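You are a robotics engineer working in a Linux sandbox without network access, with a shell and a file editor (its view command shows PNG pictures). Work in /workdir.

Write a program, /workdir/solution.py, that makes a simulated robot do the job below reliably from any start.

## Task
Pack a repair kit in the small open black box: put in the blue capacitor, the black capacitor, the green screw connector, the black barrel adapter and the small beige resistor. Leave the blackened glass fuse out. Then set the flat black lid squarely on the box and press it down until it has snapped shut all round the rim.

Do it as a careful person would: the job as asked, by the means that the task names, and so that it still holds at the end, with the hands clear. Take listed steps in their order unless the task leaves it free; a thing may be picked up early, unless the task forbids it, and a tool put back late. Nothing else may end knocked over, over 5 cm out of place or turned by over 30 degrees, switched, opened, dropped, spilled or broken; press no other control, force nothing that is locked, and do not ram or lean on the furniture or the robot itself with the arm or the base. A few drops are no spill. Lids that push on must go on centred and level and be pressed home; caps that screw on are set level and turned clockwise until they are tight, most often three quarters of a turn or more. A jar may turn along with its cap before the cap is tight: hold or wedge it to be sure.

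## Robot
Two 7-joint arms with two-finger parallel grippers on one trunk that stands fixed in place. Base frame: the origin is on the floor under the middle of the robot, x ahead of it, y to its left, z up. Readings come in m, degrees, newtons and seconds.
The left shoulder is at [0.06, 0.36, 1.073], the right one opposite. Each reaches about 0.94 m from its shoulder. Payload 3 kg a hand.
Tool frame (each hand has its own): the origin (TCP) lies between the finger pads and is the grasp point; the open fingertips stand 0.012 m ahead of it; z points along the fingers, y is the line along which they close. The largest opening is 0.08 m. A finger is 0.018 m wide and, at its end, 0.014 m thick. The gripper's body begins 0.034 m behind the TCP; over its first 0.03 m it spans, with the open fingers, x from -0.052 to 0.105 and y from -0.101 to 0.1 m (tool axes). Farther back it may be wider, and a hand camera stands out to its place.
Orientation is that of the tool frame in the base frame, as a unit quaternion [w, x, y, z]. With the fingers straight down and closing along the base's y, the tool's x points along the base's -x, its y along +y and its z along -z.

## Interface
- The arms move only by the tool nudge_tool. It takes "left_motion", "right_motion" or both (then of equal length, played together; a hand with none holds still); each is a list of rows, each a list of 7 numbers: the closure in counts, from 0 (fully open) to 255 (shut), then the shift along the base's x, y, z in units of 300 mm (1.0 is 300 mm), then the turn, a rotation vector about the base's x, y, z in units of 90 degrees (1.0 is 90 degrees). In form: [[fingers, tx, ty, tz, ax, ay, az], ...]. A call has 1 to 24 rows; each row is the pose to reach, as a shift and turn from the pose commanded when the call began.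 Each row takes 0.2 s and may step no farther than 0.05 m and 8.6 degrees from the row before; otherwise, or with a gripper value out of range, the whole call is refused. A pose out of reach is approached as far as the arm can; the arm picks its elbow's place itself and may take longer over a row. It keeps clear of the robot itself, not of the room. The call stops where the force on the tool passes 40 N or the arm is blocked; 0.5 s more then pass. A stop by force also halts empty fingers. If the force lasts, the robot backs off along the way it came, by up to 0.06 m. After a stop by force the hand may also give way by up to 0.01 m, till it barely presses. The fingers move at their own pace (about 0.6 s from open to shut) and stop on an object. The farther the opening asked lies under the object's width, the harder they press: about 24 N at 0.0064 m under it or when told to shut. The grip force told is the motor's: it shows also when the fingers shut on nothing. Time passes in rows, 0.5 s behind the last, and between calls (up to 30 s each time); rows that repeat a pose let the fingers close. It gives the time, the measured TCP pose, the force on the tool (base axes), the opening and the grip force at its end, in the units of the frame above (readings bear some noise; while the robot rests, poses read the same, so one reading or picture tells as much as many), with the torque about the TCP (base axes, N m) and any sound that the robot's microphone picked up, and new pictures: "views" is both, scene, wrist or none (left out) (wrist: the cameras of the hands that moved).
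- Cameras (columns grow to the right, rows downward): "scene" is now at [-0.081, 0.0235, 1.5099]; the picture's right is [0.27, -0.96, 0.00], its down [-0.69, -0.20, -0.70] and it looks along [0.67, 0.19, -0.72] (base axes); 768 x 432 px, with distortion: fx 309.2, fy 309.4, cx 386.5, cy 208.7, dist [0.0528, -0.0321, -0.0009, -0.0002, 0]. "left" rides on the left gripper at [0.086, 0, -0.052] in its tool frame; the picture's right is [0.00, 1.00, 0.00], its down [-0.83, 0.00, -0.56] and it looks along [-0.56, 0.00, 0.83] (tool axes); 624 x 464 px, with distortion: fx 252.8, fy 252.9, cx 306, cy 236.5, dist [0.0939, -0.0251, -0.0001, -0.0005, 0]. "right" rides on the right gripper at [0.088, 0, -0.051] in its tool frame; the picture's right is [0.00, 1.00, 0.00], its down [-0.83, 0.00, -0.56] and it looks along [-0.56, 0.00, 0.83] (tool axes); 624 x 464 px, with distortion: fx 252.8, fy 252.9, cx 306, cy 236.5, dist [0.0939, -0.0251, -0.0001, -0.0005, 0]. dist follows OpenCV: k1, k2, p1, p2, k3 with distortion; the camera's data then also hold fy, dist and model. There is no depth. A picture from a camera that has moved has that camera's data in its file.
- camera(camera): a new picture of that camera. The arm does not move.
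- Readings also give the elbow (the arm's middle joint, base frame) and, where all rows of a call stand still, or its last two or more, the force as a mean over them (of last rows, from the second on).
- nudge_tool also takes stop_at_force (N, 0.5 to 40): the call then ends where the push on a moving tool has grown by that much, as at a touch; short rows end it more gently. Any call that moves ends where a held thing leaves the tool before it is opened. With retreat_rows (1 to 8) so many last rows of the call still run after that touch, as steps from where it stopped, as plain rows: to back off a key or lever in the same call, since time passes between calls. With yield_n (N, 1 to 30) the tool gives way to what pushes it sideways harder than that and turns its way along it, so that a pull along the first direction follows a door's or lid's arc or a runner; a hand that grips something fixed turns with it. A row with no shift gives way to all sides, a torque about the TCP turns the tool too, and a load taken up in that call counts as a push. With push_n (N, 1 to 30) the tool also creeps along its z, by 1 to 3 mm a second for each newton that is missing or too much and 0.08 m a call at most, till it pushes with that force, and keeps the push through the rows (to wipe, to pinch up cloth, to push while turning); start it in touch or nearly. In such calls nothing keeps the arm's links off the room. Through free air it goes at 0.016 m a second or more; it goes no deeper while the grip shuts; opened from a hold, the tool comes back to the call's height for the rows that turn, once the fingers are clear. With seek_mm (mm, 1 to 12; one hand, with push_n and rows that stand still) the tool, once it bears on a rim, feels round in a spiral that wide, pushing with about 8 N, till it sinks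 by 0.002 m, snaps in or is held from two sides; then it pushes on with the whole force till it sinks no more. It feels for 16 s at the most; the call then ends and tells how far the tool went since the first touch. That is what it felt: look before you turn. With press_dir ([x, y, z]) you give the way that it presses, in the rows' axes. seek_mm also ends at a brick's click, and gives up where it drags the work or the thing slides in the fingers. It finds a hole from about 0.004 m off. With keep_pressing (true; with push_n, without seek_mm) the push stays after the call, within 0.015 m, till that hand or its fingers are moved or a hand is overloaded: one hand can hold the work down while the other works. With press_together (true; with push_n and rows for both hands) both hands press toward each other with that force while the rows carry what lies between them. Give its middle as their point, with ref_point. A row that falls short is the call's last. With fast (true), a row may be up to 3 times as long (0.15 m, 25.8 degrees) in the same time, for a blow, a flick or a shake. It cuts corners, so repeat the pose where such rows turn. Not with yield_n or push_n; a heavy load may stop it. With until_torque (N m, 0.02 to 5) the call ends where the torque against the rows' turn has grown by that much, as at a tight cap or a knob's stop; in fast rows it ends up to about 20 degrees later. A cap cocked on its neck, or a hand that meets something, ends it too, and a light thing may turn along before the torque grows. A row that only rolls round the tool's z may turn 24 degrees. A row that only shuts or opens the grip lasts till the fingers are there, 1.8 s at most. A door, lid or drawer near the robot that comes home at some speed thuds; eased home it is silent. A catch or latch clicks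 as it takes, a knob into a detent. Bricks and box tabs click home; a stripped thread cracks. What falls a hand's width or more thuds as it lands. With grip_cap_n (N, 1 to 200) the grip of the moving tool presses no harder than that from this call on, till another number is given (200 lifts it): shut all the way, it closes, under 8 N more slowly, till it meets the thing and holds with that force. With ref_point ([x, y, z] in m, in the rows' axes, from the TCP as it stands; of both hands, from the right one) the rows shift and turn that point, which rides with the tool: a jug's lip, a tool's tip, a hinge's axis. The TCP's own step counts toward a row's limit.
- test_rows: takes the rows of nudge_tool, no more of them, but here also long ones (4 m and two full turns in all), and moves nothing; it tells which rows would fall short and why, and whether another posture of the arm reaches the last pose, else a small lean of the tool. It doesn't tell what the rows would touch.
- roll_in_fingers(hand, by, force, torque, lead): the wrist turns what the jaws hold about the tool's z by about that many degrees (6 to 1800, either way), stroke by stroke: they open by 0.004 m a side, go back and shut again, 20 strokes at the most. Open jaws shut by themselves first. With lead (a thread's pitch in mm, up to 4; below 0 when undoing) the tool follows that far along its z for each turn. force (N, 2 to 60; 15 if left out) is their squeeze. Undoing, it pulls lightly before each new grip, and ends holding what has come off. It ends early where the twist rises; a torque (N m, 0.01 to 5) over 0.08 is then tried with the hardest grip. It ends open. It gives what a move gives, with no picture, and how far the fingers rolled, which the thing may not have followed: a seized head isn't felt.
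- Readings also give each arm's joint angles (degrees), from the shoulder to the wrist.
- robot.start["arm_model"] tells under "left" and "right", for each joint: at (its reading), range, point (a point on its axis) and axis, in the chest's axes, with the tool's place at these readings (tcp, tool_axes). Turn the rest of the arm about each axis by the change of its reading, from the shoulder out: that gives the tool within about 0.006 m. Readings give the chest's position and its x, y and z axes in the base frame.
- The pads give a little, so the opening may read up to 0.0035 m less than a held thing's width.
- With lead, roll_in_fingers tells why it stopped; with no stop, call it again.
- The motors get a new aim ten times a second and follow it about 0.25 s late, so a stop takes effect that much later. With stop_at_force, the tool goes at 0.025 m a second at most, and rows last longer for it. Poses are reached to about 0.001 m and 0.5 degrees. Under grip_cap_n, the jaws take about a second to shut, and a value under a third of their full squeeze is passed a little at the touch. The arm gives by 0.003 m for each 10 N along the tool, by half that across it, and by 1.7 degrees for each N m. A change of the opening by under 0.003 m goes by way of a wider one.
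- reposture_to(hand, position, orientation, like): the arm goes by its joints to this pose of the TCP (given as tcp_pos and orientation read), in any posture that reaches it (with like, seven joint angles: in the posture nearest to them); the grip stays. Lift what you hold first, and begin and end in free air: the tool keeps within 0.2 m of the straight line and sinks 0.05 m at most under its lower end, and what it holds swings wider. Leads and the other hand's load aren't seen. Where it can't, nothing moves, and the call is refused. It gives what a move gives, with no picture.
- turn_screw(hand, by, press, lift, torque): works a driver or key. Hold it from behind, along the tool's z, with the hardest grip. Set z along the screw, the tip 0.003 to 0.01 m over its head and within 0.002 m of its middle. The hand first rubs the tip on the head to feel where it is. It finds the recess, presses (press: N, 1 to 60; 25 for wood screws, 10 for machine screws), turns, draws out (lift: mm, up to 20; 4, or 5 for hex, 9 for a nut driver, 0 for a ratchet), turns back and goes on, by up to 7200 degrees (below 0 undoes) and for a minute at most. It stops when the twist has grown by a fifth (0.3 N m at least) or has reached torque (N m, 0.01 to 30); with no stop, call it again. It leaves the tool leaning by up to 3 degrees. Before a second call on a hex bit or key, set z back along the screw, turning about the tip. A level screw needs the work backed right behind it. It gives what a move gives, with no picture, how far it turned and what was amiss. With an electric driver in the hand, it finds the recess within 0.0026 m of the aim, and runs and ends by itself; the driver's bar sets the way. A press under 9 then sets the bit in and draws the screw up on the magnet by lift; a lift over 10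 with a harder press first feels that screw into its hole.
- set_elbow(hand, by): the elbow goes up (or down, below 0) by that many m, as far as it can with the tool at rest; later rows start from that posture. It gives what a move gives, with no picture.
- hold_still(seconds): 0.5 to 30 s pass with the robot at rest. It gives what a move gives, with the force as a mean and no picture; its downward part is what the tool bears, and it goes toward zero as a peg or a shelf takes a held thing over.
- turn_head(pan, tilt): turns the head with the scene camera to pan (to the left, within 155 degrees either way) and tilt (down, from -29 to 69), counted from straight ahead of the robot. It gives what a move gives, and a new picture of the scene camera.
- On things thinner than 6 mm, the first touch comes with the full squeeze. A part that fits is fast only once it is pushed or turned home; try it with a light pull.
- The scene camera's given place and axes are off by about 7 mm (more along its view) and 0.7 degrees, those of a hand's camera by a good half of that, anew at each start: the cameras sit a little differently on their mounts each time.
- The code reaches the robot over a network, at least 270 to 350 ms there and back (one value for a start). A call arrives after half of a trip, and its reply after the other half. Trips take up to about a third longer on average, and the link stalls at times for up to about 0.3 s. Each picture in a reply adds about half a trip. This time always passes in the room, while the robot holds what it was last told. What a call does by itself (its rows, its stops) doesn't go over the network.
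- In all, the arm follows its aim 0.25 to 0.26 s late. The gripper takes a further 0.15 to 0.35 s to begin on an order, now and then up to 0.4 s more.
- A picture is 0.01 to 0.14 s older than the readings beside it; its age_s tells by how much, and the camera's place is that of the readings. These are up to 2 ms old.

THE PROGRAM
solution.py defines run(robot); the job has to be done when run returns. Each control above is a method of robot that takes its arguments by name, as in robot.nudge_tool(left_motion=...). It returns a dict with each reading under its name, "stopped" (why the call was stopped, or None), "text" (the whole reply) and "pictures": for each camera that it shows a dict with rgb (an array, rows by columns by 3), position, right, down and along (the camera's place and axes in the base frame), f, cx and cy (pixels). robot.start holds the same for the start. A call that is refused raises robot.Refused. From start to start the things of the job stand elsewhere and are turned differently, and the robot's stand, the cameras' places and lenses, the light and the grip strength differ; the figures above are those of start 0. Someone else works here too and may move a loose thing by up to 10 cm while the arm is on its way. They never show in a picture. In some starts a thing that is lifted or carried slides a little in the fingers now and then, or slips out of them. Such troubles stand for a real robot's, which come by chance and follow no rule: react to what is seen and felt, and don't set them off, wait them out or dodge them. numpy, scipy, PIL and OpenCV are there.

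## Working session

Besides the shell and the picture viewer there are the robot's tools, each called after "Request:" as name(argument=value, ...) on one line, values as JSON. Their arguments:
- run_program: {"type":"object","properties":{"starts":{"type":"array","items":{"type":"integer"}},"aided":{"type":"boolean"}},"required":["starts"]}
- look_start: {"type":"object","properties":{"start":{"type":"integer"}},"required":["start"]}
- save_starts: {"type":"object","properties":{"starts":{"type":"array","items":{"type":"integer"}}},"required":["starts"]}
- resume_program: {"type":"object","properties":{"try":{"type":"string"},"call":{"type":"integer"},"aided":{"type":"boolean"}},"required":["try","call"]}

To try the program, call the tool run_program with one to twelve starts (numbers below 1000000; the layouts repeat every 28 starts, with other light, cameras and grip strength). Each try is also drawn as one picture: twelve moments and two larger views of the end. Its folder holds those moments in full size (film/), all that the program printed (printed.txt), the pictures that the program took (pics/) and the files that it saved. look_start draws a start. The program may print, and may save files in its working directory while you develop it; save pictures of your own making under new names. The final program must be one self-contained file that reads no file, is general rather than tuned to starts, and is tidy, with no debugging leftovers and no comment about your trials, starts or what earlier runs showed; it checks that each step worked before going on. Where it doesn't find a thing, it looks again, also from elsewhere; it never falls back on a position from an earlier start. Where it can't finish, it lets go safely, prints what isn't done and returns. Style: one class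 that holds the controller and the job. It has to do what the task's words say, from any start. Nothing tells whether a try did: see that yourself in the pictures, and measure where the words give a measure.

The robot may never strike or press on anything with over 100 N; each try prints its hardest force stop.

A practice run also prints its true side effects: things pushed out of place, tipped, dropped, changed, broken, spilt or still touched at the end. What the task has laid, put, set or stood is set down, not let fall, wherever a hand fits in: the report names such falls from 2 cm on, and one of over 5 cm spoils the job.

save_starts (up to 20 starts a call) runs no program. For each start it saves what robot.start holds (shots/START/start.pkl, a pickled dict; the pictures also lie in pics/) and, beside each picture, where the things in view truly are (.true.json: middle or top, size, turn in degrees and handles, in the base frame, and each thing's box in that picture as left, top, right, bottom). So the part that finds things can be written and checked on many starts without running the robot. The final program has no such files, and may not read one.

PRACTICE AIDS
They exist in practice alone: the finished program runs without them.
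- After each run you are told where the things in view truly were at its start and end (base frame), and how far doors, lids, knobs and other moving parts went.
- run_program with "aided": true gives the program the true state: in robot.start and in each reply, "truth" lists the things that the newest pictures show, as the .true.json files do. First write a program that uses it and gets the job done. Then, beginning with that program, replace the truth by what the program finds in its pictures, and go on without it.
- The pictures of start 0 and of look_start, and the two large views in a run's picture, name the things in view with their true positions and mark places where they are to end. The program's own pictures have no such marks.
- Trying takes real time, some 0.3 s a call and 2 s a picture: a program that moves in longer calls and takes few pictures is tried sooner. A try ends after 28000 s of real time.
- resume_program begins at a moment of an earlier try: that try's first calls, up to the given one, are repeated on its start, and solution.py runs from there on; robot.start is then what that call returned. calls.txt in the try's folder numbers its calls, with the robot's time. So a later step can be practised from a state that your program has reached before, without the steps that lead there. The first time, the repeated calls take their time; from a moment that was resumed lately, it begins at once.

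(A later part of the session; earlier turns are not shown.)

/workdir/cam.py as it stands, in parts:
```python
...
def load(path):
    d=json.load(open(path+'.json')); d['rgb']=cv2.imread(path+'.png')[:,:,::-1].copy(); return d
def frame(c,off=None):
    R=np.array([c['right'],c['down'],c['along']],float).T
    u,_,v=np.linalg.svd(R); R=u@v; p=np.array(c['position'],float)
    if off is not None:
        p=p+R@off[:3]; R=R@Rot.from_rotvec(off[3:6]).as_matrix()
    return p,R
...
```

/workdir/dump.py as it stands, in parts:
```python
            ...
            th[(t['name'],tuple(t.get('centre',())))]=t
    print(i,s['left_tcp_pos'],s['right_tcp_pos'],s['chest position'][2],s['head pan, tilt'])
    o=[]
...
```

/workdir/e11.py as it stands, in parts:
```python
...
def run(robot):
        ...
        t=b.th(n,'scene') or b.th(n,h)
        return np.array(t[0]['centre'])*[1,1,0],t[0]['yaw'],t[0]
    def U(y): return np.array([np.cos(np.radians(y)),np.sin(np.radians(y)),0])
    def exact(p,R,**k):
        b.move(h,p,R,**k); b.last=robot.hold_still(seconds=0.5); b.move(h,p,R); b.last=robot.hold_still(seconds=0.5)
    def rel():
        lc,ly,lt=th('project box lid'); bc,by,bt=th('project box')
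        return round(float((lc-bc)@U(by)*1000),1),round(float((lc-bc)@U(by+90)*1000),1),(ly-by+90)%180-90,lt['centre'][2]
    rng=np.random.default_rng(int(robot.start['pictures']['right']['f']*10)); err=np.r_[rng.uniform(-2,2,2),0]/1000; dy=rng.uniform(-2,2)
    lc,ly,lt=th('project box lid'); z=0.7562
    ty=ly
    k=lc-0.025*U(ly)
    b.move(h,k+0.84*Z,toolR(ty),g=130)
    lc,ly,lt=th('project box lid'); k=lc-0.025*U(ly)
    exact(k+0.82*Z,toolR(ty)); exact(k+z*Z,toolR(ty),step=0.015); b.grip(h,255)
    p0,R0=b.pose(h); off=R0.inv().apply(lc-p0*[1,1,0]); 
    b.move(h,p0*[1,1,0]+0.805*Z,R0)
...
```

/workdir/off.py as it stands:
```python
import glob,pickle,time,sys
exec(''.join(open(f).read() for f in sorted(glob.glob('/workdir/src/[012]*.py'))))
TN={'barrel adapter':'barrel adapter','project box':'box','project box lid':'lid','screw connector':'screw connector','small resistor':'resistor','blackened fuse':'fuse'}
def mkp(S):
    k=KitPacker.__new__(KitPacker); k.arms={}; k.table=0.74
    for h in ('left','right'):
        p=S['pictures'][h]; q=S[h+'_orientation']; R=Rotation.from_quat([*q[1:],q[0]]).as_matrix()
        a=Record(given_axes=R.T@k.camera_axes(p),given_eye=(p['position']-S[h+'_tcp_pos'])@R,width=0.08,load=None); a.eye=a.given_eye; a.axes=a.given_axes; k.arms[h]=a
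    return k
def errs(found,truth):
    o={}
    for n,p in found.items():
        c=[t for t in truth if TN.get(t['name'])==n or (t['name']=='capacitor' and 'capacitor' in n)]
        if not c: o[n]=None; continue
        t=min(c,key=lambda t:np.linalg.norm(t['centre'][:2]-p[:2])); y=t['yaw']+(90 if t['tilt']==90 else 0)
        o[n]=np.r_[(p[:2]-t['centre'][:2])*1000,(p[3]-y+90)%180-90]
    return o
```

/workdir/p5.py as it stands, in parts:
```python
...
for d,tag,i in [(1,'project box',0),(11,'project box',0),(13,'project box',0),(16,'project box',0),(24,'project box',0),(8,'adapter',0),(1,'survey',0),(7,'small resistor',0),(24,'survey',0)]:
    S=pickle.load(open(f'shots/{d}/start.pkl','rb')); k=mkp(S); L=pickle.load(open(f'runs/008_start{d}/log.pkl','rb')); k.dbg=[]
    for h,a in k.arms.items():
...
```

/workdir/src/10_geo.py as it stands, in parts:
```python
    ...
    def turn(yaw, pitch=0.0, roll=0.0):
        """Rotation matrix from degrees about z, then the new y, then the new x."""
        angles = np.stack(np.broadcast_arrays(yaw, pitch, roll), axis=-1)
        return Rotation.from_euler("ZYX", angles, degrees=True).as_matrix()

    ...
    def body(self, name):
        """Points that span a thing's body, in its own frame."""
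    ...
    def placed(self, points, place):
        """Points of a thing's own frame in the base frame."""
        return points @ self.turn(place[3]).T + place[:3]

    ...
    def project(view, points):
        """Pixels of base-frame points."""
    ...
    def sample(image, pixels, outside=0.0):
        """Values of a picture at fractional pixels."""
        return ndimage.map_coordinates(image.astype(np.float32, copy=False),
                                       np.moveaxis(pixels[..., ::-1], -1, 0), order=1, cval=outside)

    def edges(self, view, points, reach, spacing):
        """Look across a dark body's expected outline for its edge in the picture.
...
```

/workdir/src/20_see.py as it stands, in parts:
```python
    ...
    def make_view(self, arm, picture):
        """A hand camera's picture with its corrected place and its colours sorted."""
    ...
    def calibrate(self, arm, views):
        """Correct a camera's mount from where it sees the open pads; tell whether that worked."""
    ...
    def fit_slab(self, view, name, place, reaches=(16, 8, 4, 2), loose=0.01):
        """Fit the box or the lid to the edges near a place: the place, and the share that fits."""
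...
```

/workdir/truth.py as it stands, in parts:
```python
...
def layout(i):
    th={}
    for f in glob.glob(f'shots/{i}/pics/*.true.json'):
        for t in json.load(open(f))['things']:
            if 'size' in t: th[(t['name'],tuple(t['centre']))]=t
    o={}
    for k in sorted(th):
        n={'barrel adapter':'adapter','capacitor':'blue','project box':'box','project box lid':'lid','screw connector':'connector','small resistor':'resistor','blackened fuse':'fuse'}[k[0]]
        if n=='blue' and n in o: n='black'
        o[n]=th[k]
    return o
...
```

View /workdir/tmp/a.png

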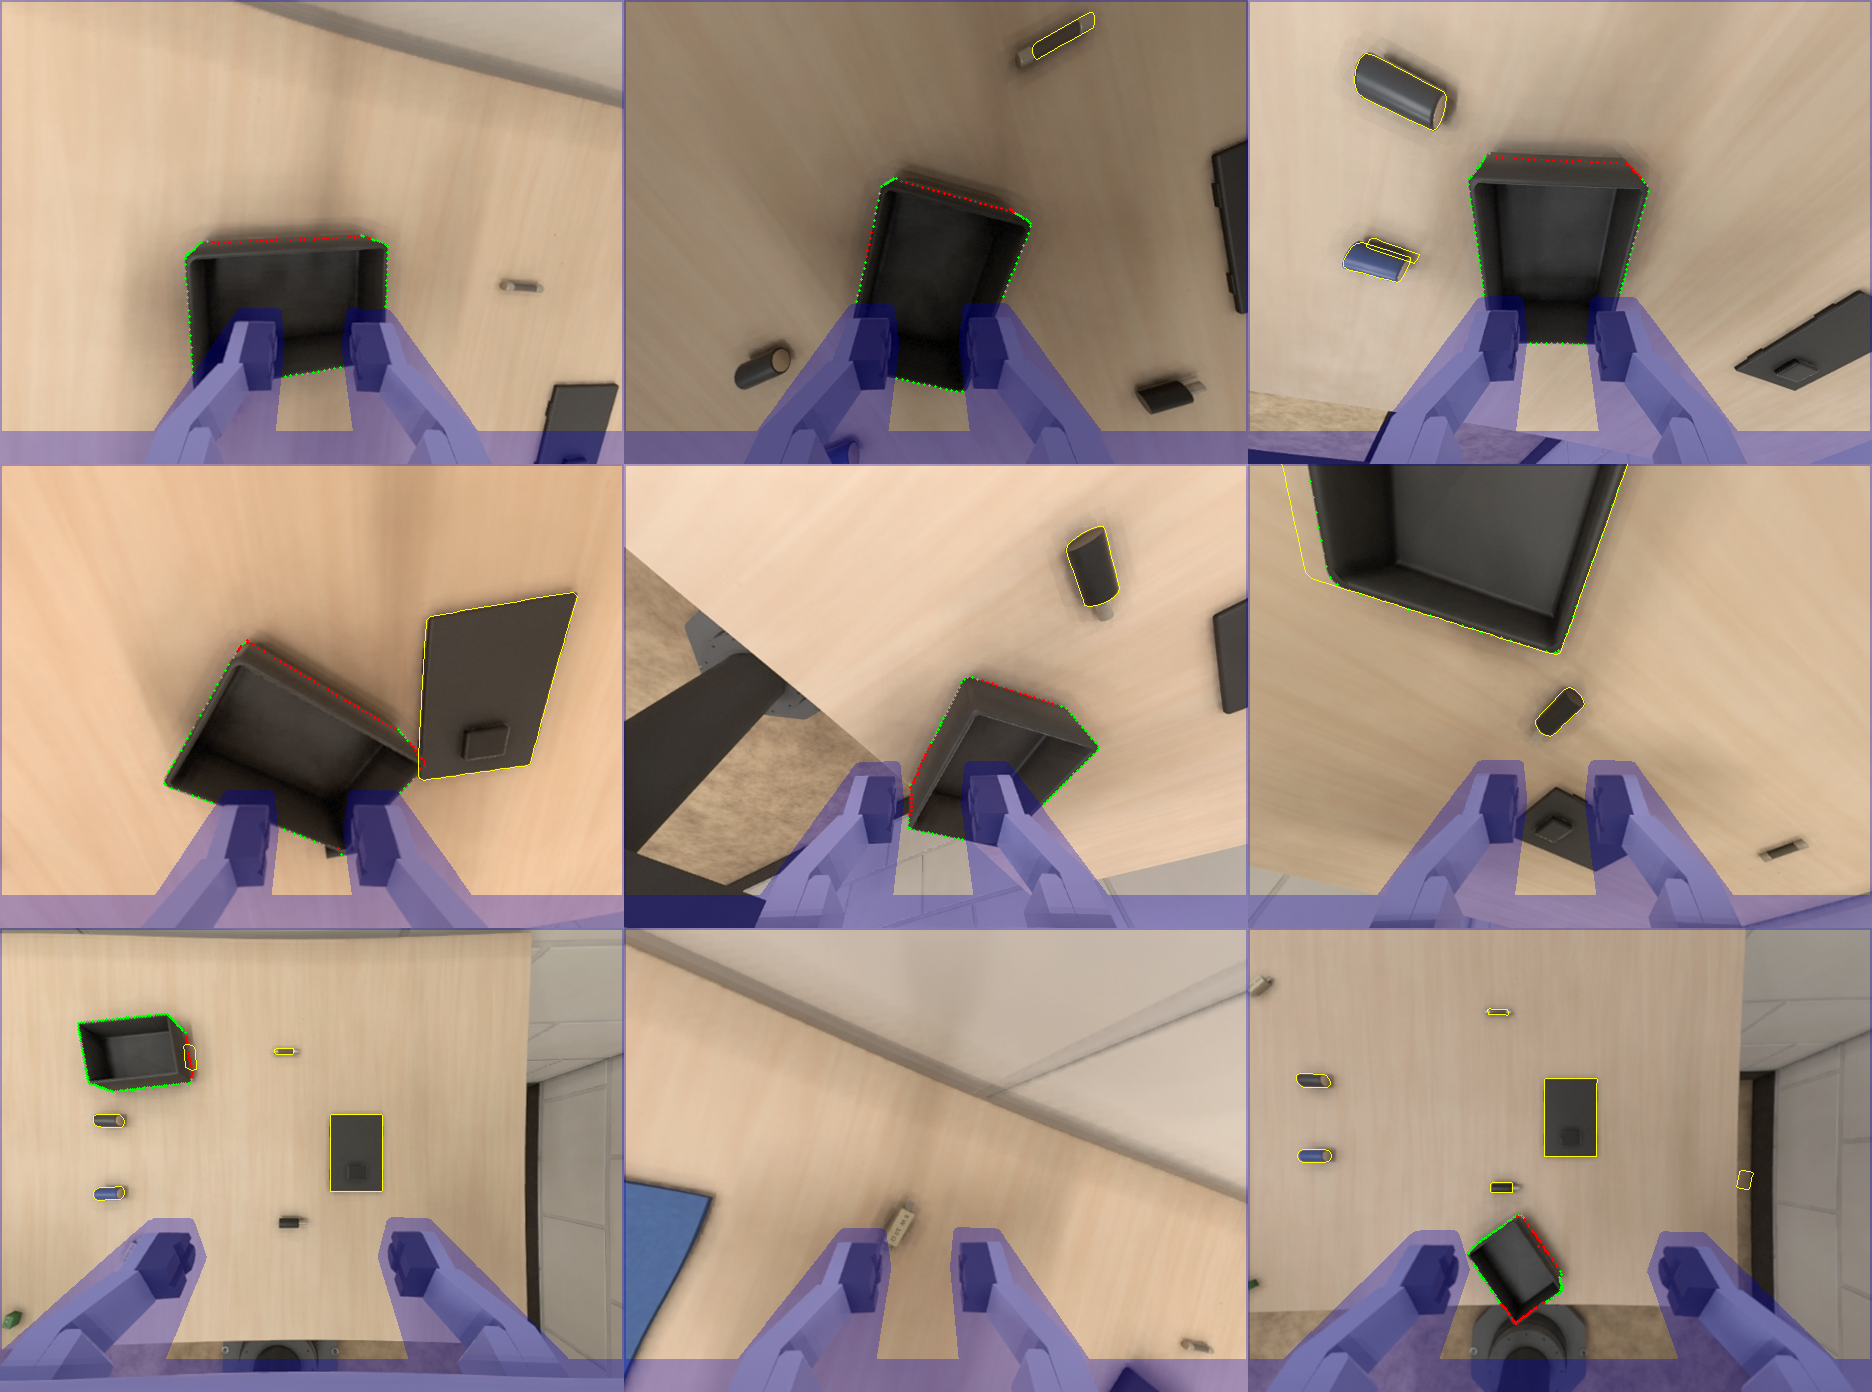

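```bash
cd /workdir && cat > p6.py <<'EOF'
from off import *
np.set_printoptions(linewidth=200)
for d in (1,3,5,7,8,11,13,16,24,26):
    S=pickle.load(open(f'shots/{d}/start.pkl','rb')); k=mkp(S); L=pickle.load(open(f'runs/008_start{d}/log.pkl','rb')); k.dbg=[]
    for h,a in k.arms.items():
        R=[r for r in L if r['hand']==h and r['tag'] in('high','survey')]; a.width=R[0]['width']
        ok=k.calibrate(a,[k.make_view(a,r['pic']) for r in R])
    r=[r for r in L if r['tag']=='project box'][0]; a=k.arms[r['hand']]; a.width=r['width']; v=k.make_view(a,r['pic'])
    t=[t for t in r['truth'] if t['name']=='project box'][0]
    p,sh=k.fit_slab(v,'box',np.r_[t['centre'][:2],0.74,t['yaw']])
    sp,out,f,tr=k.edges(v,k.placed(k.body('box'),p),2,0.003)
    for lab,m in (('bot',sp[:,2]<0.7405),('rim',sp[:,2]>0.7725)):
        if m.sum():
            at=k.project(v,sp[m]); st=np.arange(-8,9)
            print(d,lab,m.sum(),np.round(np.nanmedian(k.sample(v.grey,at[:,None]+st[:,None]*out[m][:,None],np.nan),0)/v.bright*100).astype(int))
EOF
timeout 200 python3 p6.py
```

```text
1 bot 33 [20 20 21 22 24 25 26 27 29 32 34 35 36 37 40 42 44]
1 rim 42 [10 11 11 12 13 15 17 22 34 48 55 58 61 62 62 63 64]
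3 bot 33 [19 19 19 19 19 19 19 25 37 47 51 54 56 58 59 61 63]
3 rim 54 [ 8  9  9 10 11 13 16 20 34 52 63 65 65 65 65 66 66]
5 bot 33 [22 22 22 22 22 22 22 26 40 51 56 58 61 64 65 67 68]
5 rim 54 [10 11 11 12 13 16 18 22 33 52 63 64 64 64 65 65 66]
7 bot 33 [17 17 18 19 19 20 21 21 22 23 24 24 24 24 25 26 27]
7 rim 41 [ 9 10 11 12 15 19 21 24 37 56 70 72 73 74 74 75 76]
8 bot 33 [21 21 21 21 21 20 21 24 29 35 39 42 44 47 50 52 55]
8 rim 49 [14 15 15 17 20 21 24 29 43 58 66 67 66 66 66 66 66]
11 bot 22 [14 14 15 16 18 20 23 25 25 22 20 20 20 21 23 25 24]
11 rim 46 [ 7  7  8 10 12 15 18 19 29 46 54 56 56 57 57 58 59]
13 bot 22 [21 22 22 23 24 25 25 25 25 25 26 30 37 40 41 42 44]
13 rim 50 [12 13 14 16 20 23 26 29 35 54 67 70 70 71 71 72 72]
16 bot 33 [18 19 20 21 22 22 22 21 19 18 18 19 21 23 24 25 27]
16 rim 50 [10 11 11 12 13 16 20 29 43 56 62 65 67 69 71 72 73]
24 bot 55 [21 21 22 22 22 22 22 25 31 37 42 44 45 47 48 50 52]
24 rim 29 [15 15 16 18 21 22 24 41 62 71 72 72 72 72 73 73 73]
26 bot 22 [26 27 28 28 29 29 29 32 41 48 52 54 57 60 63 65 67]
26 rim 53 [11 12 13 14 17 20 20 24 31 46 60 63 64 64 65 67 69]
```

```bash
cd /workdir && cat > p6.py <<'EOF'
from off import *
np.set_printoptions(linewidth=200)
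for d in (1,3,5,7,8,11,13,16,24,26):
    S=pickle.load(open(f'shots/{d}/start.pkl','rb')); k=mkp(S); L=pickle.load(open(f'runs/008_start{d}/log.pkl','rb')); k.dbg=[]
    for h,a in k.arms.items():
        R=[r for r in L if r['hand']==h and r['tag'] in('high','survey')]; a.width=R[0]['width']
        ok=k.calibrate(a,[k.make_view(a,r['pic']) for r in R])
    r=[r for r in L if r['tag']=='project box'][0]; a=k.arms[r['hand']]; a.width=r['width']; v=k.make_view(a,r['pic'])
    t=[t for t in r['truth'] if t['name']=='project box'][0]
    p,sh=k.fit_slab(v,'box',np.r_[t['centre'][:2],0.74,t['yaw']])
    e=(v.eye-p[:3])@k.turn(p[3]); H=np.array([0.0497,0.0337])
    for ax in (0,1):
        for s in (-1,1):
            if s*e[ax]>H[ax]:
                st=np.arange(-6,2.1,0.5)/1000; al=np.linspace(-0.8,0.8,20)*H[1-ax]
                P=np.zeros((20,len(st),3)); P[...,ax]=s*(H[ax]+st); P[...,1-ax]=al[:,None]; P[...,2]=0.033
                print(d,ax,round(s*e[ax]-H[ax],3),np.round(np.nanmedian(k.sample(v.grey,k.project(v,k.placed(P,p)),np.nan),0)/v.bright*100).astype(int))
print(st*1000)
EOF
timeout 200 python3 p6.py
```

```text
1 1 0.026 [15 15 15 15 15 15 15 17 21 23 24 23 21 20 20 20 20]
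3 1 0.049 [ 9  9  9  9  9  9 10 14 20 23 25 26 24 20 18 18 18]
5 1 0.048 [10 10 10 10 10 10 10 15 21 22 24 25 23 20 19 19 19]
7 1 0.031 [14 14 14 14 14 14 14 15 16 19 21 22 21 20 18 18 18]
8 1 0.049 [19 19 19 19 19 19 20 23 26 26 28 28 26 23 21 20 20]
11 0 0.016 [11 11 11 11 11 11 11 12 14 15 17 16 14 14 15 16 17]
13 0 0.036 [16 16 16 16 16 16 16 17 17 17 21 24 23 23 22 21 20]
16 1 0.027 [19 19 19 19 19 18 19 22 24 24 22 20 18 17 17 17 16]
24 0 0.056 [13 13 13 13 12 12 12 12 13 15 21 23 22 20 20 20 20]
24 1 0.042 [ 9  9  9  9  9  9  9 13 18 22 22 23 23 22 20 19 19]
26 0 0.033 [17 18 18 18 18 18 20 24 25 28 30 26 22 21 21 21 20]
[-6.  -5.5 -5.  -4.5 -4.  -3.5 -3.  -2.5 -2.  -1.5 -1.  -0.5  0.   0.5  1.   1.5  2. ]
```

```bash
cd /workdir && cat > src/00_head.py <<'EOF'
"""Pack the repair kit into the project box and snap the lid shut."""

from itertools import product
from types import SimpleNamespace as Record

import cv2
import numpy as np
from scipy import ndimage
from scipy.optimize import linear_sum_assignment
from scipy.spatial.transform import Rotation


class KitPacker:
    """Finds the things with the hand cameras, packs the box and closes it.

    Lengths are in metres and angles in degrees. A pose is [x, y, z, yaw, pitch, roll]; at zero
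    angles the fingers point down and the camera is on the robot's side. A thing's place is
    [x, y, z, yaw], where z is its underside and its own x runs along its length.
    A step that fails raises RuntimeError; what is held is then put back and the step begun anew.
    """

    # The parts in the order of packing, each with the spot in the box (x, y, yaw) that suits it.
    PARTS = {"blue capacitor": (-0.004, 0.02, 0), "black capacitor": (-0.004, -0.02, 0),
             "screw connector": (-0.005, 0.0, 90), "barrel adapter": (0.022, 0.0, 0),
             "resistor": (-0.028, 0.0, 0)}
    # size: length, width and height of the body; span: the length that leads or a tip may take.
    SHAPES = {
        "blue capacitor": Record(colour="blue", size=(0.025, 0.0155, 0.0155), span=0.025, round=True),
        "black capacitor": Record(colour="black", size=(0.025, 0.0155, 0.0155), span=0.025, round=True),
        "screw connector": Record(colour="green", size=(0.016, 0.010, 0.011), span=0.016, round=False),
        "barrel adapter": Record(colour="black", size=(0.026, 0.0127, 0.0127), span=0.046, round=True),
        "resistor": Record(colour="beige", size=(0.022, 0.009, 0.009), span=0.034, round=False),
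        "fuse": Record(colour="black", size=(0.024, 0.006, 0.006), span=0.034, round=True),
        "box": Record(colour=None, size=(0.0994, 0.0674, 0.033), span=0.100, round=False),
        "lid": Record(colour=None, size=(0.0994, 0.0674, 0.0042), span=0.100, round=False),
    }
    WALL, FLOOR = 0.0025, 0.004
    KNOB = Record(x=-0.025, size=(0.018, 0.023), top=0.009)

    UP = np.array([0.0, 0.0, 1.0])
    RISE = np.array([0.0, 0.0, 1.0, 0.0, 0.0, 0.0])
    FINGERS_DOWN = np.diag([-1.0, 1.0, -1.0])
    OPEN, TIP = 0.08, 0.012
    # Corners of a pad as its camera sees them: tool axes, y counted from the pad's face.
    PAD = np.array([[9, 9.5, 9], [9, -1.1, 8.8], [-4, 0.5, 11.5], [-9, 0.8, 10.5], [-9, 0.7, -0.6],
                    [-9, 0.5, -5.9], [-9, 8.6, -6.3], [9, 9.7, -5.6]]) / 1000
    # Tool z and the finger's thickness there.
    FINGER = ((0.012, 0.014), (0.003, 0.0152), (-0.006, 0.0165), (-0.011, 0.0185),
              (-0.016, 0.0213), (-0.025, 0.025), (-0.034, 0.029))
    # The work space begins this far ahead; the box and the lid are used within this range of a shoulder.
    NEAREST, RANGE = 0.47, 0.768
    # Camera places for searching: x, y to the hand's own side, and height over the table.
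    VIEWPOINTS = ((0.72, 0.14, 0.33), (0.80, 0.03, 0.27), (0.58, 0.03, 0.3), (0.60, 0.28, 0.3),
                  (0.88, 0.25, 0.3))
    ATTEMPTS, TIME_ALLOWED = 4, 1200

    def __init__(self, robot):
        self.robot, start = robot, robot.start
        self.clock, self.deadline = start["clock"], start["clock"] + self.TIME_ALLOWED
        self.table = None
        self.places = {}    # where each thing was last seen on the table
        self.contents = {}  # places of the packed parts, in the box's frame
        self.snapped = False
        self.arms = []
        for hand, side in (("right", -1), ("left", 1)):
            joint = np.dot(start["arm_model"][hand]["point"][0], start["chest axes"])
            self.arms.append(Record(hand=hand, side=side, shoulder=start["chest position"] + joint,
                                    closure=0, load=None, parked=False))
        self.note(start)
        for arm in self.arms:
            picture, tool = start["pictures"][arm.hand], self.tool_axes(arm.pose)
            arm.axes = arm.given_axes = tool.T @ self.camera_axes(picture)
            arm.eye = arm.given_eye = (picture["position"] - arm.pose[:3]) @ tool

EOF
cat > src/10_geo.py <<'EOF'
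    # ------------------------------------------------------------------ geometry

    @staticmethod
    def turn(yaw, pitch=0.0, roll=0.0):
        """Rotation matrix from degrees about z, then the new y, then the new x."""
        angles = np.stack(np.broadcast_arrays(yaw, pitch, roll), axis=-1)
        return Rotation.from_euler("ZYX", angles, degrees=True).as_matrix()

    @staticmethod
    def wrap(angle, period=360):
        """The equivalent angle nearest to zero."""
        return (angle + period / 2) % period - period / 2

    @staticmethod
    def apart(a, b):
        """Level distance between points, places or poses."""
        return np.linalg.norm(a[..., :2] - b[..., :2], axis=-1)

    @staticmethod
    def cuboid(xs, ys, zs):
        """All combinations of the given coordinates, as points."""
        return np.stack(np.meshgrid(xs, ys, zs, indexing="ij"), -1).reshape(-1, 3).astype(float)

    def tool_axes(self, pose):
        """The tool's axes at one pose or many, as the columns of a rotation matrix."""
        return self.turn(*pose[..., 3:].T) @ self.FINGERS_DOWN

    def pose_of(self, position, tool):
        """The pose with this position and these tool axes."""
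        return np.r_[position, Rotation.from_matrix(tool @ self.FINGERS_DOWN).as_euler("ZYX", degrees=True)]

    def placed(self, points, place):
        """Points of a thing's own frame in the base frame."""
        return points @ self.turn(place[3]).T + place[:3]

    def body(self, name):
        """Points that span a thing's body, in its own frame."""
        shape = self.SHAPES[name]
        length, width, height = shape.size
        if not shape.round:
            return self.cuboid((-length / 2, length / 2), (-width / 2, width / 2), (0, height))
        return np.array([[x, np.cos(a) * width / 2, (1 + np.sin(a)) * height / 2]
                         for x in (-length / 2, length / 2) for a in np.radians(range(0, 360, 30))])

    def bulk(self, name):
        """Points all through the room that a thing may take, in its own frame."""
        shape = self.SHAPES[name]
        xs, ys = (np.linspace(-size / 2, size / 2, 2 + int(size / 0.007))
                  for size in (shape.span, shape.size[1]))
        return self.cuboid(xs, ys, (0, shape.size[2]))

    def fingers(self, opening):
        """Points all through each of the two fingers, in the tool frame."""
        one = np.vstack([self.cuboid(np.linspace(-0.009, 0.009, 4),
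                                     opening / 2 + np.linspace(0, thickness, 4), [z])
                         for z, thickness in self.FINGER])
        return np.array([one, one * [1, -1, 1]])

    def clearance(self, points, places, but=None):
        """How far a set of points, or each of many sets, keeps from the things at some places."""
        least = np.full(points.shape[:-2], 0.1)
        for name in places.keys() - {but}:
            shape, place = self.SHAPES[name], places[name]
            own = np.abs((points - place[:3]) @ self.turn(place[3]))
            beyond = own - [shape.span / 2, shape.size[1] / 2, shape.size[2]]
            least = np.minimum(least, beyond.max(-1).min(-1))
        return least

    def strain(self, arm, pose):
        """How far a pose lies beyond an arm's reach, and beyond the range that its wrist turns."""
        x, y, z = np.einsum("...i,...ij->j...", arm.shoulder - pose[..., :3], self.tool_axes(pose))
        stretch = np.hypot(np.hypot(x, y) - 0.088, z + 0.207) - 0.7194
        return stretch, np.abs(self.wrap(np.degrees(np.arctan2(y, x)) + 45 * arm.side)) - 150

    @staticmethod
    def bearing(arm, point):
        """The direction from an arm's shoulder to a point."""
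        x, y = point[:2] - arm.shoulder[:2]
        return np.degrees(np.arctan2(y, x))

    def wound(self, arm, pose):
        """The same pose with its yaw counted within the range that the wrist turns."""
        middle = self.bearing(arm, pose) - 45 * arm.side
        return np.r_[pose[:3], middle + self.wrap(pose[3] - middle), pose[4:]]

    # ------------------------------------------------------------------ pictures

    @staticmethod
    def camera_axes(picture):
        """A picture's right, down and viewing direction as a rotation matrix."""
        axes = np.array([picture["right"], picture["down"], picture["along"]]).T
        return Rotation.from_matrix(axes).as_matrix()

    @staticmethod
    def project(view, points):
        """Pixels of base-frame points."""
        q = (points - view.eye) @ view.axes
        n = q[..., :2] / np.maximum(q[..., 2:], 1e-3)
        k1, k2, p1, p2, k3 = view.dist
        r2 = np.minimum((n * n).sum(-1, keepdims=True), 2.6)
        n = (n * (1 + r2 * (k1 + r2 * (k2 + r2 * k3)) + 2 * (n @ [p2, p1])[..., None])
             + r2 * [p2, p1])
        return n * view.lens.diagonal()[:2] + view.lens[:2, 2]

    @staticmethod
    def unproject(view, pixels, z):
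        """Points at height z that the pixels show."""
        flat = np.asarray(pixels, float).reshape(-1, 1, 2)
        n = cv2.undistortPoints(flat, view.lens, view.dist)[:, 0]
        rays = np.c_[n, np.ones(len(n))] @ view.axes.T
        return view.eye + rays * ((z - view.eye[2]) / np.minimum(rays[:, 2:], -1e-3))

    def sample(self, image, pixels, outside=0.0):
        """Values of a picture at fractional pixels."""
        return ndimage.map_coordinates(image.astype(np.float32, copy=False),
                                       np.moveaxis(pixels[..., ::-1], -1, 0), order=1, cval=outside)

    @staticmethod
    def outline(view, points, spacing, phase=0.5):
        """Points along the outline of a convex body as a view sees it, and their directions."""
        q = (points - view.eye) @ view.axes
        flat = q[:, :2] / np.maximum(q[:, 2:], 1e-3)
        ring = points[cv2.convexHull(flat.astype(np.float32), returnPoints=False)[:, 0]]
        spots, ways = [], []
        for a, b in zip(ring, np.roll(ring, -1, 0)):
            length = np.linalg.norm(b - a)
            count = max(1, round(length / spacing))
            spots.append(a + np.outer((np.arange(count) + phase) / count, b - a))
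            ways.append(np.tile((b - a) / length, (count, 1)))
        return np.vstack(spots), np.vstack(ways)

    def silhouette(self, view, points, grow=0):
        """Mask of the pixels that a convex body covers, grown by some pixels."""
        mask = np.zeros(view.grey.shape, np.uint8)
        if ((points - view.eye) @ view.axes[:, 2]).min() > 0.005:
            ring = self.project(view, self.outline(view, points, 0.004, 0.0)[0])
            ring = np.round(np.clip(ring, -2000, 2000) * 16).astype(np.int32)
            cv2.fillPoly(mask, [ring], 1, shift=4)
            if grow:
                cv2.polylines(mask, [ring], True, 1, 2 * grow, shift=4)
        return mask > 0

    def make_view(self, arm, picture):
        """A hand camera's picture with its corrected place and its colours sorted."""
        tool = self.camera_axes(picture) @ arm.given_axes.T
        tcp = picture["position"] - tool @ arm.given_eye
        colours = cv2.GaussianBlur(picture["rgb"].astype(np.float32), (0, 0), 0.7)
        view = Record(tool=tool, tcp=tcp, eye=tcp + tool @ arm.eye, axes=tool @ arm.axes,
                      dist=np.array(picture["dist"]), grey=colours.mean(2),
                      lens=np.array([[picture["f"], 0, picture["cx"]],
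                                     [0, picture["fy"], picture["cy"]], [0, 0, 1]]))
        view.hidden = np.ones(view.grey.shape, bool)
        view.hidden[2:int(picture["cy"] + 0.77 * picture["fy"]), 2:-2] = False
        for finger in self.fingers(arm.width - 0.002):
            view.hidden |= self.silhouette(view, finger * [1.2, 1, 1] @ tool.T + tcp, 4)
        self.sort_colours(view, colours)
        return view

    @staticmethod
    def sort_colours(view, colours):
        """Mark the wood, and the colours of the things as they differ from the wood."""
        slopes = np.diff(np.log(cv2.GaussianBlur(colours, (0, 0), 0.7) + 8), axis=2)
        warm = (slopes.max(2) < -0.04) & ~view.hidden
        if warm.mean() < 0.02:
            raise RuntimeError("the table is not in view")
        view.bright = np.percentile(view.grey[warm], 70)
        usual = np.median(slopes[warm & (view.grey > 0.55 * view.bright)], axis=0)
        tint = slopes[..., 0] - slopes[..., 1] * usual[0] / usual[1]
        view.wood = (warm & (view.grey > 0.4 * view.bright) & (np.abs(tint) < 0.05)
                     & (np.abs(slopes.sum(2) / usual.sum() - 1) < 0.5))
        weight = view.wood + np.float32(1e-3)
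        light = (cv2.blur(weight * np.where(view.wood, view.grey, view.bright), (61, 61))
                 / cv2.blur(weight, (61, 61)))
        red, green, blue = np.moveaxis(colours, 2, 0) / light
        view.masks = {"blue": (blue - red > 0.05) & (blue > 1.25 * green),
                      "green": (green - red > 0.02) & (tint > 0.15)}
        plain = ~ndimage.binary_dilation(view.masks["blue"] | view.masks["green"], iterations=3)
        view.masks["beige"] = (tint > 0.055) & (green > 0.35) & plain
        view.masks["black"] = (view.grey < 0.45 * light) & plain
        view.contrast = {"blue": -red, "green": 3 * (green - red * np.exp(usual[0])),
                         "beige": 6 * tint, "black": -view.grey / light}

    def edges(self, view, points, reach, spacing, above):
        """Look across a dark body's expected outline, above some height, for its edge.

        Gives the outline points that are in plain view, their outward directions in the
        picture, the edge pixels, and which of those are true edges.
        """
        spots, ways = self.outline(view, points, spacing)
        at = self.project(view, spots)
        along = self.project(view, spots + 1e-4 * ways) - at
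        out = along[:, ::-1] * [1, -1] / (np.linalg.norm(along, axis=1, keepdims=True) + 1e-12)
        clear = (self.sample(view.hidden, np.array([at, at + 3 * out]), 1.0).sum(0) == 0) & (spots[:, 2] > above)
        spots, at, out = spots[clear], at[clear], out[clear]
        steps = np.arange(-reach - 2.5, reach + 2.6, 0.5)
        line = self.sample(view.grey, at[:, None] + steps[:, None] * out[:, None], np.nan)
        rise = np.nan_to_num(line[:, 6:-4] - line[:, 4:-6])
        leaves_dark = line[:, :-10] < 0.6 * line[:, 10:]
        peak = np.argmax(rise * leaves_dark, 1).clip(1, rise.shape[1] - 2)
        rows = np.arange(len(at))
        a, b, c = rise[rows, peak - 1], rise[rows, peak], rise[rows, peak + 1]
        shift = steps[peak + 5] + 0.25 * np.clip((a - c) / np.minimum(a - 2 * b + c, -1e-6), -2, 2)
        found = at + shift[:, None] * out
        true = (leaves_dark[rows, peak] & (line[rows, peak + 10] > 0.33 * view.bright)
                & (self.sample(view.hidden, found, 1.0) == 0))
        return spots, out, found, true

    def align(self, view, bodies, pivot, freedom, reaches, spacing=0.002, above=0.0):
        """Move dark convex bodies as one until their outlines lie on the edges seen.

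        freedom: how far the shift (m) and the turn about the pivot (rad) may be expected to go.
        reaches: how many pixels to search in each round. Gives the turn, the shift and, for
        each visible outline point, whether it lies on an edge.
        """
        def moved(points, x):
            return (points - pivot) @ Rotation.from_rotvec(x[3:]).as_matrix().T + pivot + x[:3]

        freedom = np.maximum(freedom, 1e-7)
        x = np.zeros(6)
        for reach in reaches:
            seen = [self.edges(view, moved(body, x), reach, spacing, above) for body in bodies]
            spots, out, found, true = (np.concatenate(column) for column in zip(*seen))
            spots = (spots - pivot - x[:3]) @ Rotation.from_rotvec(x[3:]).as_matrix() + pivot
            gap, *nudged = (((self.project(view, moved(spots, x + nudge)) - found) * out).sum(1)
                            for nudge in 1e-6 * np.eye(7, 6, -1))
            slope = (np.array(nudged) - gap).T * 1e6 * freedom
            step = np.zeros(6)
            for _ in range(8):
                weight = 2 * true / (1 + ((gap + slope @ step) / (0.25 * reach)) ** 2)
                step = -np.linalg.solve(slope.T * weight @ slope + np.eye(6),
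                                        slope.T * weight @ gap + x / freedom)
            x = x + step * freedom
        hits = true & (np.abs(gap + slope @ step) < 1.3)
        return Rotation.from_rotvec(x[3:]).as_matrix(), x[:3], hits

EOF
sed -i 's/    def sample(self, image, pixels, outside=0.0):/    @staticmethod\n    def sample(image, pixels, outside=0.0):/' src/10_geo.py
cat > src/20_see.py <<'EOF'
    # ------------------------------------------------------------------ recognising

    def calibrate(self, arm, views):
        """Correct a camera's mount from where it sees the open pads; tell whether that worked."""
        view = Record(**vars(views[-1]))
        view.grey = np.max([v.grey for v in views], axis=0)
        view.hidden = np.zeros_like(view.hidden)
        pad = self.PAD + [0, arm.width / 2, 0]
        pads = [pad * [1, side, 1] @ view.tool.T + view.tcp for side in (1, -1)]
        turn, shift, hits = self.align(view, pads, view.eye, [0.005] * 3 + [0.004] * 3,
                                       (24, 16, 10, 6, 3, 2, 2), 0.0005)
        if hits.mean() < 0.75:
            return False
        arm.eye = (view.eye - shift @ turn - view.tcp) @ view.tool
        arm.axes = view.tool.T @ turn.T @ view.axes
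        return True

    def estimate_table(self, views):
        """The height at which two views of the table agree best."""
        middle = np.mean([v.eye + 0.45 * v.axes[:, 2] for v in views], axis=0)
        span = np.arange(-0.2, 0.2, 0.004)
        grid = self.cuboid(middle[0] + span, middle[1] + span, [0])
        logs = [np.log(v.grey + 20) for v in views]
        details = [np.where(v.hidden, 0, cv2.GaussianBlur(log, (0, 0), 2.5) - cv2.blur(log, (31, 31)))
                   for v, log in zip(views, logs)]

        def agreement(z):
            a, b = (self.sample(d, self.project(v, grid + z * self.UP)) for v, d in zip(views, details))
            return a @ b / (np.linalg.norm(a) * np.linalg.norm(b) + 1e-6)

        return max(min(v.tcp[2] for v in views) - np.arange(0.08, 0.45, 0.003), key=agreement)

    def bare(self, view, name, place):
        """The share of bare wood where a view should show a thing."""
        shown = self.silhouette(view, self.placed(self.body(name), place)) & ~view.hidden
        return view.wood[shown].sum() / max(shown.sum(), 1)

    def fit_slab(self, view, name, place, least):
        """Fit the box or the lid to the edges near a place: the place, and the share that fits.

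        At least this share of the outline counts as due. The foot of the box is lost in shadow.
        """
        corners = self.placed(self.body(name), place)
        above = place[2] + (0.012 if name == "box" else -0.01)
        turn, shift, hits = self.align(view, [corners], corners.mean(0), [0.01, 0.01, 0.0003, 0, 0, 0.1],
                                       (16, 8, 4, 2), above=above)
        fitted = place + [*shift[:2], 0, np.degrees(np.arctan2(turn[1, 0], turn[0, 0]))]
        due = max(len(hits), least * (self.outline(view, corners, 0.002)[0][:, 2] > above).sum())
        return fitted, hits.sum() / due * (self.bare(view, name, fitted) < 0.04)

    def find_slab(self, view, name):
        """The best match for the box or the lid on the table: its place, and the share that fits."""
        if name in self.places:
            place, share = self.fit_slab(view, name, self.places[name], 0.35)
            if share > 0.72:
                return place, share
        length, width, height = self.SHAPES[name].size
        cell, radius = 0.004, 1.3 * (view.eye[2] - self.table)
        span = np.arange(-radius, radius, cell)
        grid = self.cuboid(view.eye[0] + span, view.eye[1] + span, [self.table + 0.8 * height])
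        signs = np.where(view.hidden, 0, view.masks["black"] * 1.0 - view.wood)
        plan = self.sample(signs, self.project(view, grid)).reshape(len(span), -1)
        patch = self.cuboid(*[np.arange(-18, 19) * cell] * 2, [0])
        yaws, scores = np.arange(0, 180, 6), []
        for yaw in yaws:
            beyond = (np.abs(patch @ self.turn(yaw))[:, :2] - [length / 2, width / 2]).max(1)
            kernel = np.select([beyond < 0, beyond < 0.009], [1.0, -1.0]).reshape(37, 37)
            scores.append(cv2.filter2D(plan, -1, kernel / np.abs(kernel).sum(),
                                       borderType=cv2.BORDER_CONSTANT).ravel())
        best, turned = np.max(scores, 0), yaws[np.argmax(scores, 0)]
        fits = [(None, 0.0)]
        for _ in range(3):
            k = best.argmax()
            if best[k] > 0.4:
                fits.append(self.fit_slab(view, name, np.r_[grid[k, :2], self.table, turned[k]], 0.85))
            best[self.apart(grid, grid[k]) < 0.06] = 0
        return max(fits, key=lambda fit: fit[1])

    def fit_part(self, view, name, pixel, unknown):
        """Match a small thing's outline to the edges round a pixel: its place, and how well it fits."""
        shape, cell, half = self.SHAPES[name], 0.00033, 110
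        level = self.table + shape.size[2] / 2
        spot = self.unproject(view, pixel, level)[0]
        span = np.arange(-half, half + 1) * cell
        pixels = self.project(view, self.cuboid(spot[0] + span, spot[1] + span, [level]))
        plan = self.sample(view.contrast[shape.colour], pixels)
        plan[self.sample(unknown, pixels, 1.0) > 0] = np.nan
        yaws, ways = np.arange(0, 180, 3), self.turn(np.arange(0, 360, 7.5))[:, :2, 0]
        rays = self.body(name) @ self.turn(yaws).transpose(0, 2, 1) + [*spot[:2], self.table] - view.eye
        shown = (view.eye + rays * (level - view.eye[2]) / rays[..., 2:] - spot)[..., :2]
        radii = ((shown @ ways.T).max(1)[..., None] / np.maximum(ways @ ways.T, 1e-3)).min(1)
        blur = 1.3 * np.linalg.norm(spot - view.eye) / view.lens[0, 0]
        offsets = self.cuboid(*[range(-12, 13, 2)] * 2, [0])[:, :2]

        def values(radii):
            cells = np.clip(np.round(radii[..., None] * ways / cell), 12 - half, half - 12) + half
            return plan[np.int32(cells @ [len(span), 1] + (offsets @ [len(span), 1])[:, None, None])]

        full = max(np.nanpercentile(plan, 98) - np.nanmedian(plan), 0.4)
        steps = (values(radii - blur) - values(radii + blur)) / full
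        scores = np.nan_to_num(np.sqrt(steps.clip(0, 1)), nan=0.35).mean(2)
        offset, yaw = np.unravel_index(scores.argmax(), scores.shape)
        return np.r_[spot[:2] + offsets[offset] * cell, self.table, yaws[yaw]], scores.max()

    def blobs(self, view, colour, covered):
        """Middle pixels of the patches of a colour that may be small things lying on the table."""
        mask = ndimage.binary_opening(ndimage.binary_closing(view.masks[colour]) & ~covered)
        _, labels, stats, middles = cv2.connectedComponentsWithStats(mask.astype(np.uint8))
        middles = np.nan_to_num(middles)
        spots = self.unproject(view, middles, self.table)
        depths = (spots - view.eye) @ view.axes[:, 2]
        areas = stats[:, cv2.CC_STAT_AREA] * (depths / view.lens[0, 0]) ** 2
        rings = self.project(view, spots[:, None] + 0.028 * self.turn(np.arange(0, 360, 15))[:, :, 0])
        foreign = ~(view.wood | view.masks["blue"] | view.hidden | covered)
        likely = ((areas > 4e-5) & (areas < 1.2e-3) & (self.sample(foreign, rings).mean(1) < 0.45)
                  & (self.apart(spots, view.eye) < 1.3 * (view.eye[2] - self.table))
                  & (spots[:, 0] > self.NEAREST))
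        likely[labels[ndimage.binary_dilation(view.hidden)]] = False
        return middles[likely][:8]

    def scan(self, view):
        """Note and give the places of all the things that a view shows on the table."""
        found, covered = {}, np.zeros_like(view.hidden)

        def fits_in(name, place):
            return self.clearance(self.placed(self.body(name), place).mean(0)[None] * [1, 1, 0]
                                  + self.table * self.UP, found) > self.SHAPES[name].size[1] / 3

        def accept(name, place):
            if name in self.places:
                place[3] = self.places[name][3] + self.wrap(place[3] - self.places[name][3], 180)
            found[name] = place
            covered[self.silhouette(view, self.placed(self.body(name), place), 2)] = True

        held = [arm.load.name for arm in self.arms if arm.load]
        slabs = {name: self.find_slab(view, name) for name in ("box", "lid") if name not in held}
        for name, (place, share) in sorted(slabs.items(), key=lambda slab: -slab[1][1]):
            if share > 0.68 and fits_in(name, place):
                accept(name, place)
        for colour in view.masks:
            names = [name for name, shape in self.SHAPES.items() if shape.colour == colour]
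            fits = [[self.fit_part(view, name, pixel, view.hidden | covered) for name in names]
                    for pixel in self.blobs(view, colour, covered)]
            gains = np.reshape([max(score - 0.45, 0) ** 2 * fits_in(name, place) for row in fits
                                for name, (place, score) in zip(names, row)], (-1, len(names)))
            for row, k in zip(*linear_sum_assignment(gains, maximize=True)):
                if gains[row, k] > gains[row].max() / 2 and names[k] not in held:
                    accept(names[k], fits[row][k][0])
        self.places.update(found)
        return found

    def orient_lid(self, view):
        """Turn the lid's own frame so that its knob lies where the view shows it."""
        length, width = self.KNOB.size
        area = self.cuboid(self.KNOB.x + np.linspace(-0.65, 0.65, 40) * length,
                           np.linspace(-0.65, 0.65, 40) * width, [0.7 * self.KNOB.top])
        relief = ndimage.gaussian_gradient_magnitude(view.grey, 1.2)

        def roughness(place):
            return self.sample(relief, self.project(view, self.placed(area, place))).mean()

        self.places["lid"] = max(self.places["lid"], self.places["lid"] + [0, 0, 0, 180], key=roughness)

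EOF
python3 - <<'EOF'
s=open('/workdir/src/20_see.py').read()
s=s.replace('''            return self.clearance(self.placed(self.body(name), place).mean(0)[None] * [1, 1, 0]
                                  + self.table * self.UP, found) > self.SHAPES[name].size[1] / 3
''','''            return self.clearance(place[None, :3], found) > self.SHAPES[name].size[1] / 3
''')
open('/workdir/src/20_see.py','w').write(s)
EOF
cat > src/30_move.py <<'EOF'
    # ------------------------------------------------------------------ moving

    def call(self, control, **arguments):
        """Use one of the robot's controls and note what it reads."""
        if self.clock > self.deadline:
            raise TimeoutError("the time allowed has run out")
        try:
            reply = getattr(self.robot, control)(**arguments)
        except self.robot.Refused as refusal:
            raise RuntimeError(f"the robot refused: {refusal}") from refusal
        self.note(reply)
        return reply

    def note(self, reply):
        """Keep a reply's readings, and listen for the lid."""
        self.clock = reply.get("clock", self.clock)
        self.snapped |= any("heard" in line and "snap" in line for line in reply["text"].splitlines())
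        for arm in self.arms:
            if f"{arm.hand}_tcp_pos" in reply:
                tool = Rotation.from_quat(np.roll(reply[f"{arm.hand}_orientation"], -1)).as_matrix()
                arm.pose = self.wound(arm, self.pose_of(reply[f"{arm.hand}_tcp_pos"], tool))
                arm.width = reply[f"{arm.hand}_gripper_width"]

    def nudge(self, arm, steps, touch=None):
        """Play shifts and turns; with touch (N), stop at a contact and tell whether there was one."""
        arguments = {f"{arm.hand}_motion": [[arm.closure, *step] for step in np.round(steps, 6).tolist()]}
        if touch:
            arguments["stop_at_force"] = touch
        stopped = self.call("nudge_tool", **arguments)["stopped"]
        if arm.load and arm.width < arm.load.width - 0.004:
            raise RuntimeError(f"the {arm.load.name} has slipped out")
        if stopped and not (touch and "as was asked" in stopped):
            raise RuntimeError(f"the {arm.hand} hand was stopped: {stopped}")
        return bool(stopped)

    def move(self, arm, pose, step=0.024, touch=None):
        """Go straight to a pose, or as near as the arm reaches; tell whether it touched."""
        way = self.wound(arm, pose) - arm.pose
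        count = int(max(np.linalg.norm(way[:3]) / step, np.linalg.norm(way[3:]) / 7)) + 1
        path = arm.pose + np.outer(np.linspace(0, 1, count + 1), way)
        for _ in range(3):
            excess = np.maximum(self.strain(arm, path[1:])[0] + 0.002, 0) / self.apart(path[1:], arm.shoulder)
            path[1:, :2] -= excess[:, None] * (path[1:, :2] - arm.shoulder[:2])
        for first in range(0, count, 24):
            origin, poses = path[first], path[first + 1:first + 25]
            turns = Rotation.from_matrix(self.tool_axes(poses) @ self.tool_axes(origin).T).as_rotvec()
            if self.nudge(arm, np.c_[(poses - origin)[:, :3] / 0.3, turns / (np.pi / 2)], touch):
                return True
        return False

    def settle(self, arm, pose):
        """Come to a nearby pose as exactly as the arm can."""
        for _ in range(3):
            miss = self.wound(arm, pose) - arm.pose
            if np.linalg.norm(miss[:3]) < 0.0007 and np.abs(miss[3:]).max() < 0.5:
                return
            self.move(arm, pose)
        if np.linalg.norm(pose[:3] - arm.pose[:3]) > 0.004:
            raise RuntimeError(f"the {arm.hand} hand falls short of its aim")

    def lower(self, arm, pose, beyond=0.0):
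        """Come down on a pose, the last of the way slowly and farther if asked; tell whether it touched."""
        way = pose - arm.pose
        near = pose - np.r_[way[:3] * min(0.005 / np.linalg.norm(way[:3]), 1), 0, 0, 0]
        return (self.move(arm, near, 0.003, touch=4)
                or self.move(arm, pose - beyond * self.RISE, 0.001, touch=3))

    def set_opening(self, arm, opening, wait=True):
        """Open or shut the fingers, at once or during the next move."""
        arm.closure = int(np.clip(round(255 * (1 - opening / self.OPEN)), 0, 255))
        if wait:
            self.nudge(arm, np.zeros((1, 6)))

    def carried(self, arm, points):
        """Points of the held thing's own frame in the tool frame."""
        return points @ arm.load.axes.T + arm.load.origin

    def safe_height(self, arm, pose):
        """The height at which a hand that is turned like this, and its load, pass over the box."""
        points = self.fingers(0)[0]
        if arm.load:
            points = np.vstack([points, self.carried(arm, self.bulk(arm.load.name))])
        tallest = self.SHAPES["box"].size[2] + self.KNOB.top * self.snapped
        return self.table + tallest + 0.011 - (points @ self.tool_axes(pose)[2]).min()

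    def over(self, arm, pose):
        """The pose from which the hand comes in along its fingers."""
        along = self.tool_axes(pose)[:, 2]
        return pose + np.r_[along * max(self.safe_height(arm, pose) - pose[2], 0.01) / along[2], 0, 0, 0]

    def rise(self, arm, height):
        """Go straight up to a height, if the hand is lower."""
        if arm.pose[2] < height - 0.002:
            self.move(arm, np.r_[arm.pose[:2], height, arm.pose[3:]], 0.012)

    def travel(self, arm, pose, opening=None):
        """Go to a pose over the top of all things, with the other hand out of the way."""
        for other in self.arms:
            if other is not arm:
                self.park(other)
        arm.parked = False
        height = max(self.safe_height(arm, arm.pose), self.safe_height(arm, pose))
        self.rise(arm, height)
        if opening:
            self.set_opening(arm, opening, wait=False)
        self.move(arm, np.r_[pose[:2], max(pose[2], height), pose[3:]], 0.016 if arm.load else 0.024)

    def park(self, arm):
        """Take a hand up and to its own side."""
        if not arm.parked:
            spot = np.array([0.5, 0.38 * arm.side, self.table + 0.24])
            yaw = arm.pose[3] - self.bearing(arm, arm.pose) + self.bearing(arm, spot)
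            self.rise(arm, self.table + 0.09)
            self.move(arm, np.r_[spot, yaw, 0, 0])
            arm.parked = True

    # ------------------------------------------------------------------ looking

    def picture(self, arm):
        """A new picture from an arm's camera."""
        return self.call("camera", camera=arm.hand)["pictures"][arm.hand]

    def look(self, arm):
        """What an arm's camera shows past the fingers and their load."""
        view = self.make_view(arm, self.picture(arm))
        if arm.load:
            view.hidden |= self.silhouette(view, self.carried(arm, self.bulk(arm.load.name))
                                           @ view.tool.T + view.tcp, 6)
        return view

    def go_look(self, arm, x, y, height):
        """Put an arm's camera over a spot, looking straight down past the open fingers."""
        eye = np.array([x, y, self.table + height])
        pose = np.r_[eye, self.bearing(arm, eye) - 175 * arm.side, 34, 0]
        pose[:3] -= self.tool_axes(pose) @ arm.eye
        self.travel(arm, pose, self.OPEN)

    def viewer(self, place):
        """The arm to look at a place with: the one at work, unless the other is much nearer."""
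        return min(self.arms, key=lambda arm: self.apart(place, arm.shoulder) + 0.1 * arm.parked)

    def inspect(self, name, arm=None):
        """Follow a thing from its last place till it is seen from close above; give that view or None."""
        close = 0.17 if name in self.PARTS else 0.2
        height = close
        for _ in range(4):
            guess = self.places[name]
            viewer = arm or self.viewer(guess)
            self.go_look(viewer, *guess[:2], height)
            view = self.look(viewer)
            if name in self.scan(view):
                if height == close and self.apart(self.places[name], guess) < 0.02:
                    return view
                height = close
            elif height == close:
                height = 0.32
            else:
                break
        return None

    def find(self, name, arm=None):
        """A close view of a thing; where it is not at its last place, search the table for it."""
        view = name in self.places and self.inspect(name, arm)
        for viewer, (x, y, height) in product(sorted(self.arms, key=lambda a: a.parked), self.VIEWPOINTS):
            if not view:
                self.go_look(viewer, x, y * viewer.side, height)
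                view = name in self.scan(self.look(viewer)) and self.inspect(name, arm)
        if not view:
            raise RuntimeError(f"the {name} is not to be found")
        return view

    def check_unmoved(self, arm, name, tolerance):
        """Take a last look at a thing before reaching for it."""
        place, view = self.places[name], self.look(arm)
        if name in self.scan(view):
            moved = self.apart(self.places[name], place) > tolerance
        else:
            moved = self.bare(view, name, place) > (0.4 if name in self.PARTS else 0.05)
        if moved:
            raise RuntimeError(f"the {name} is no longer where it was")

    def feel_table(self, arm, view):
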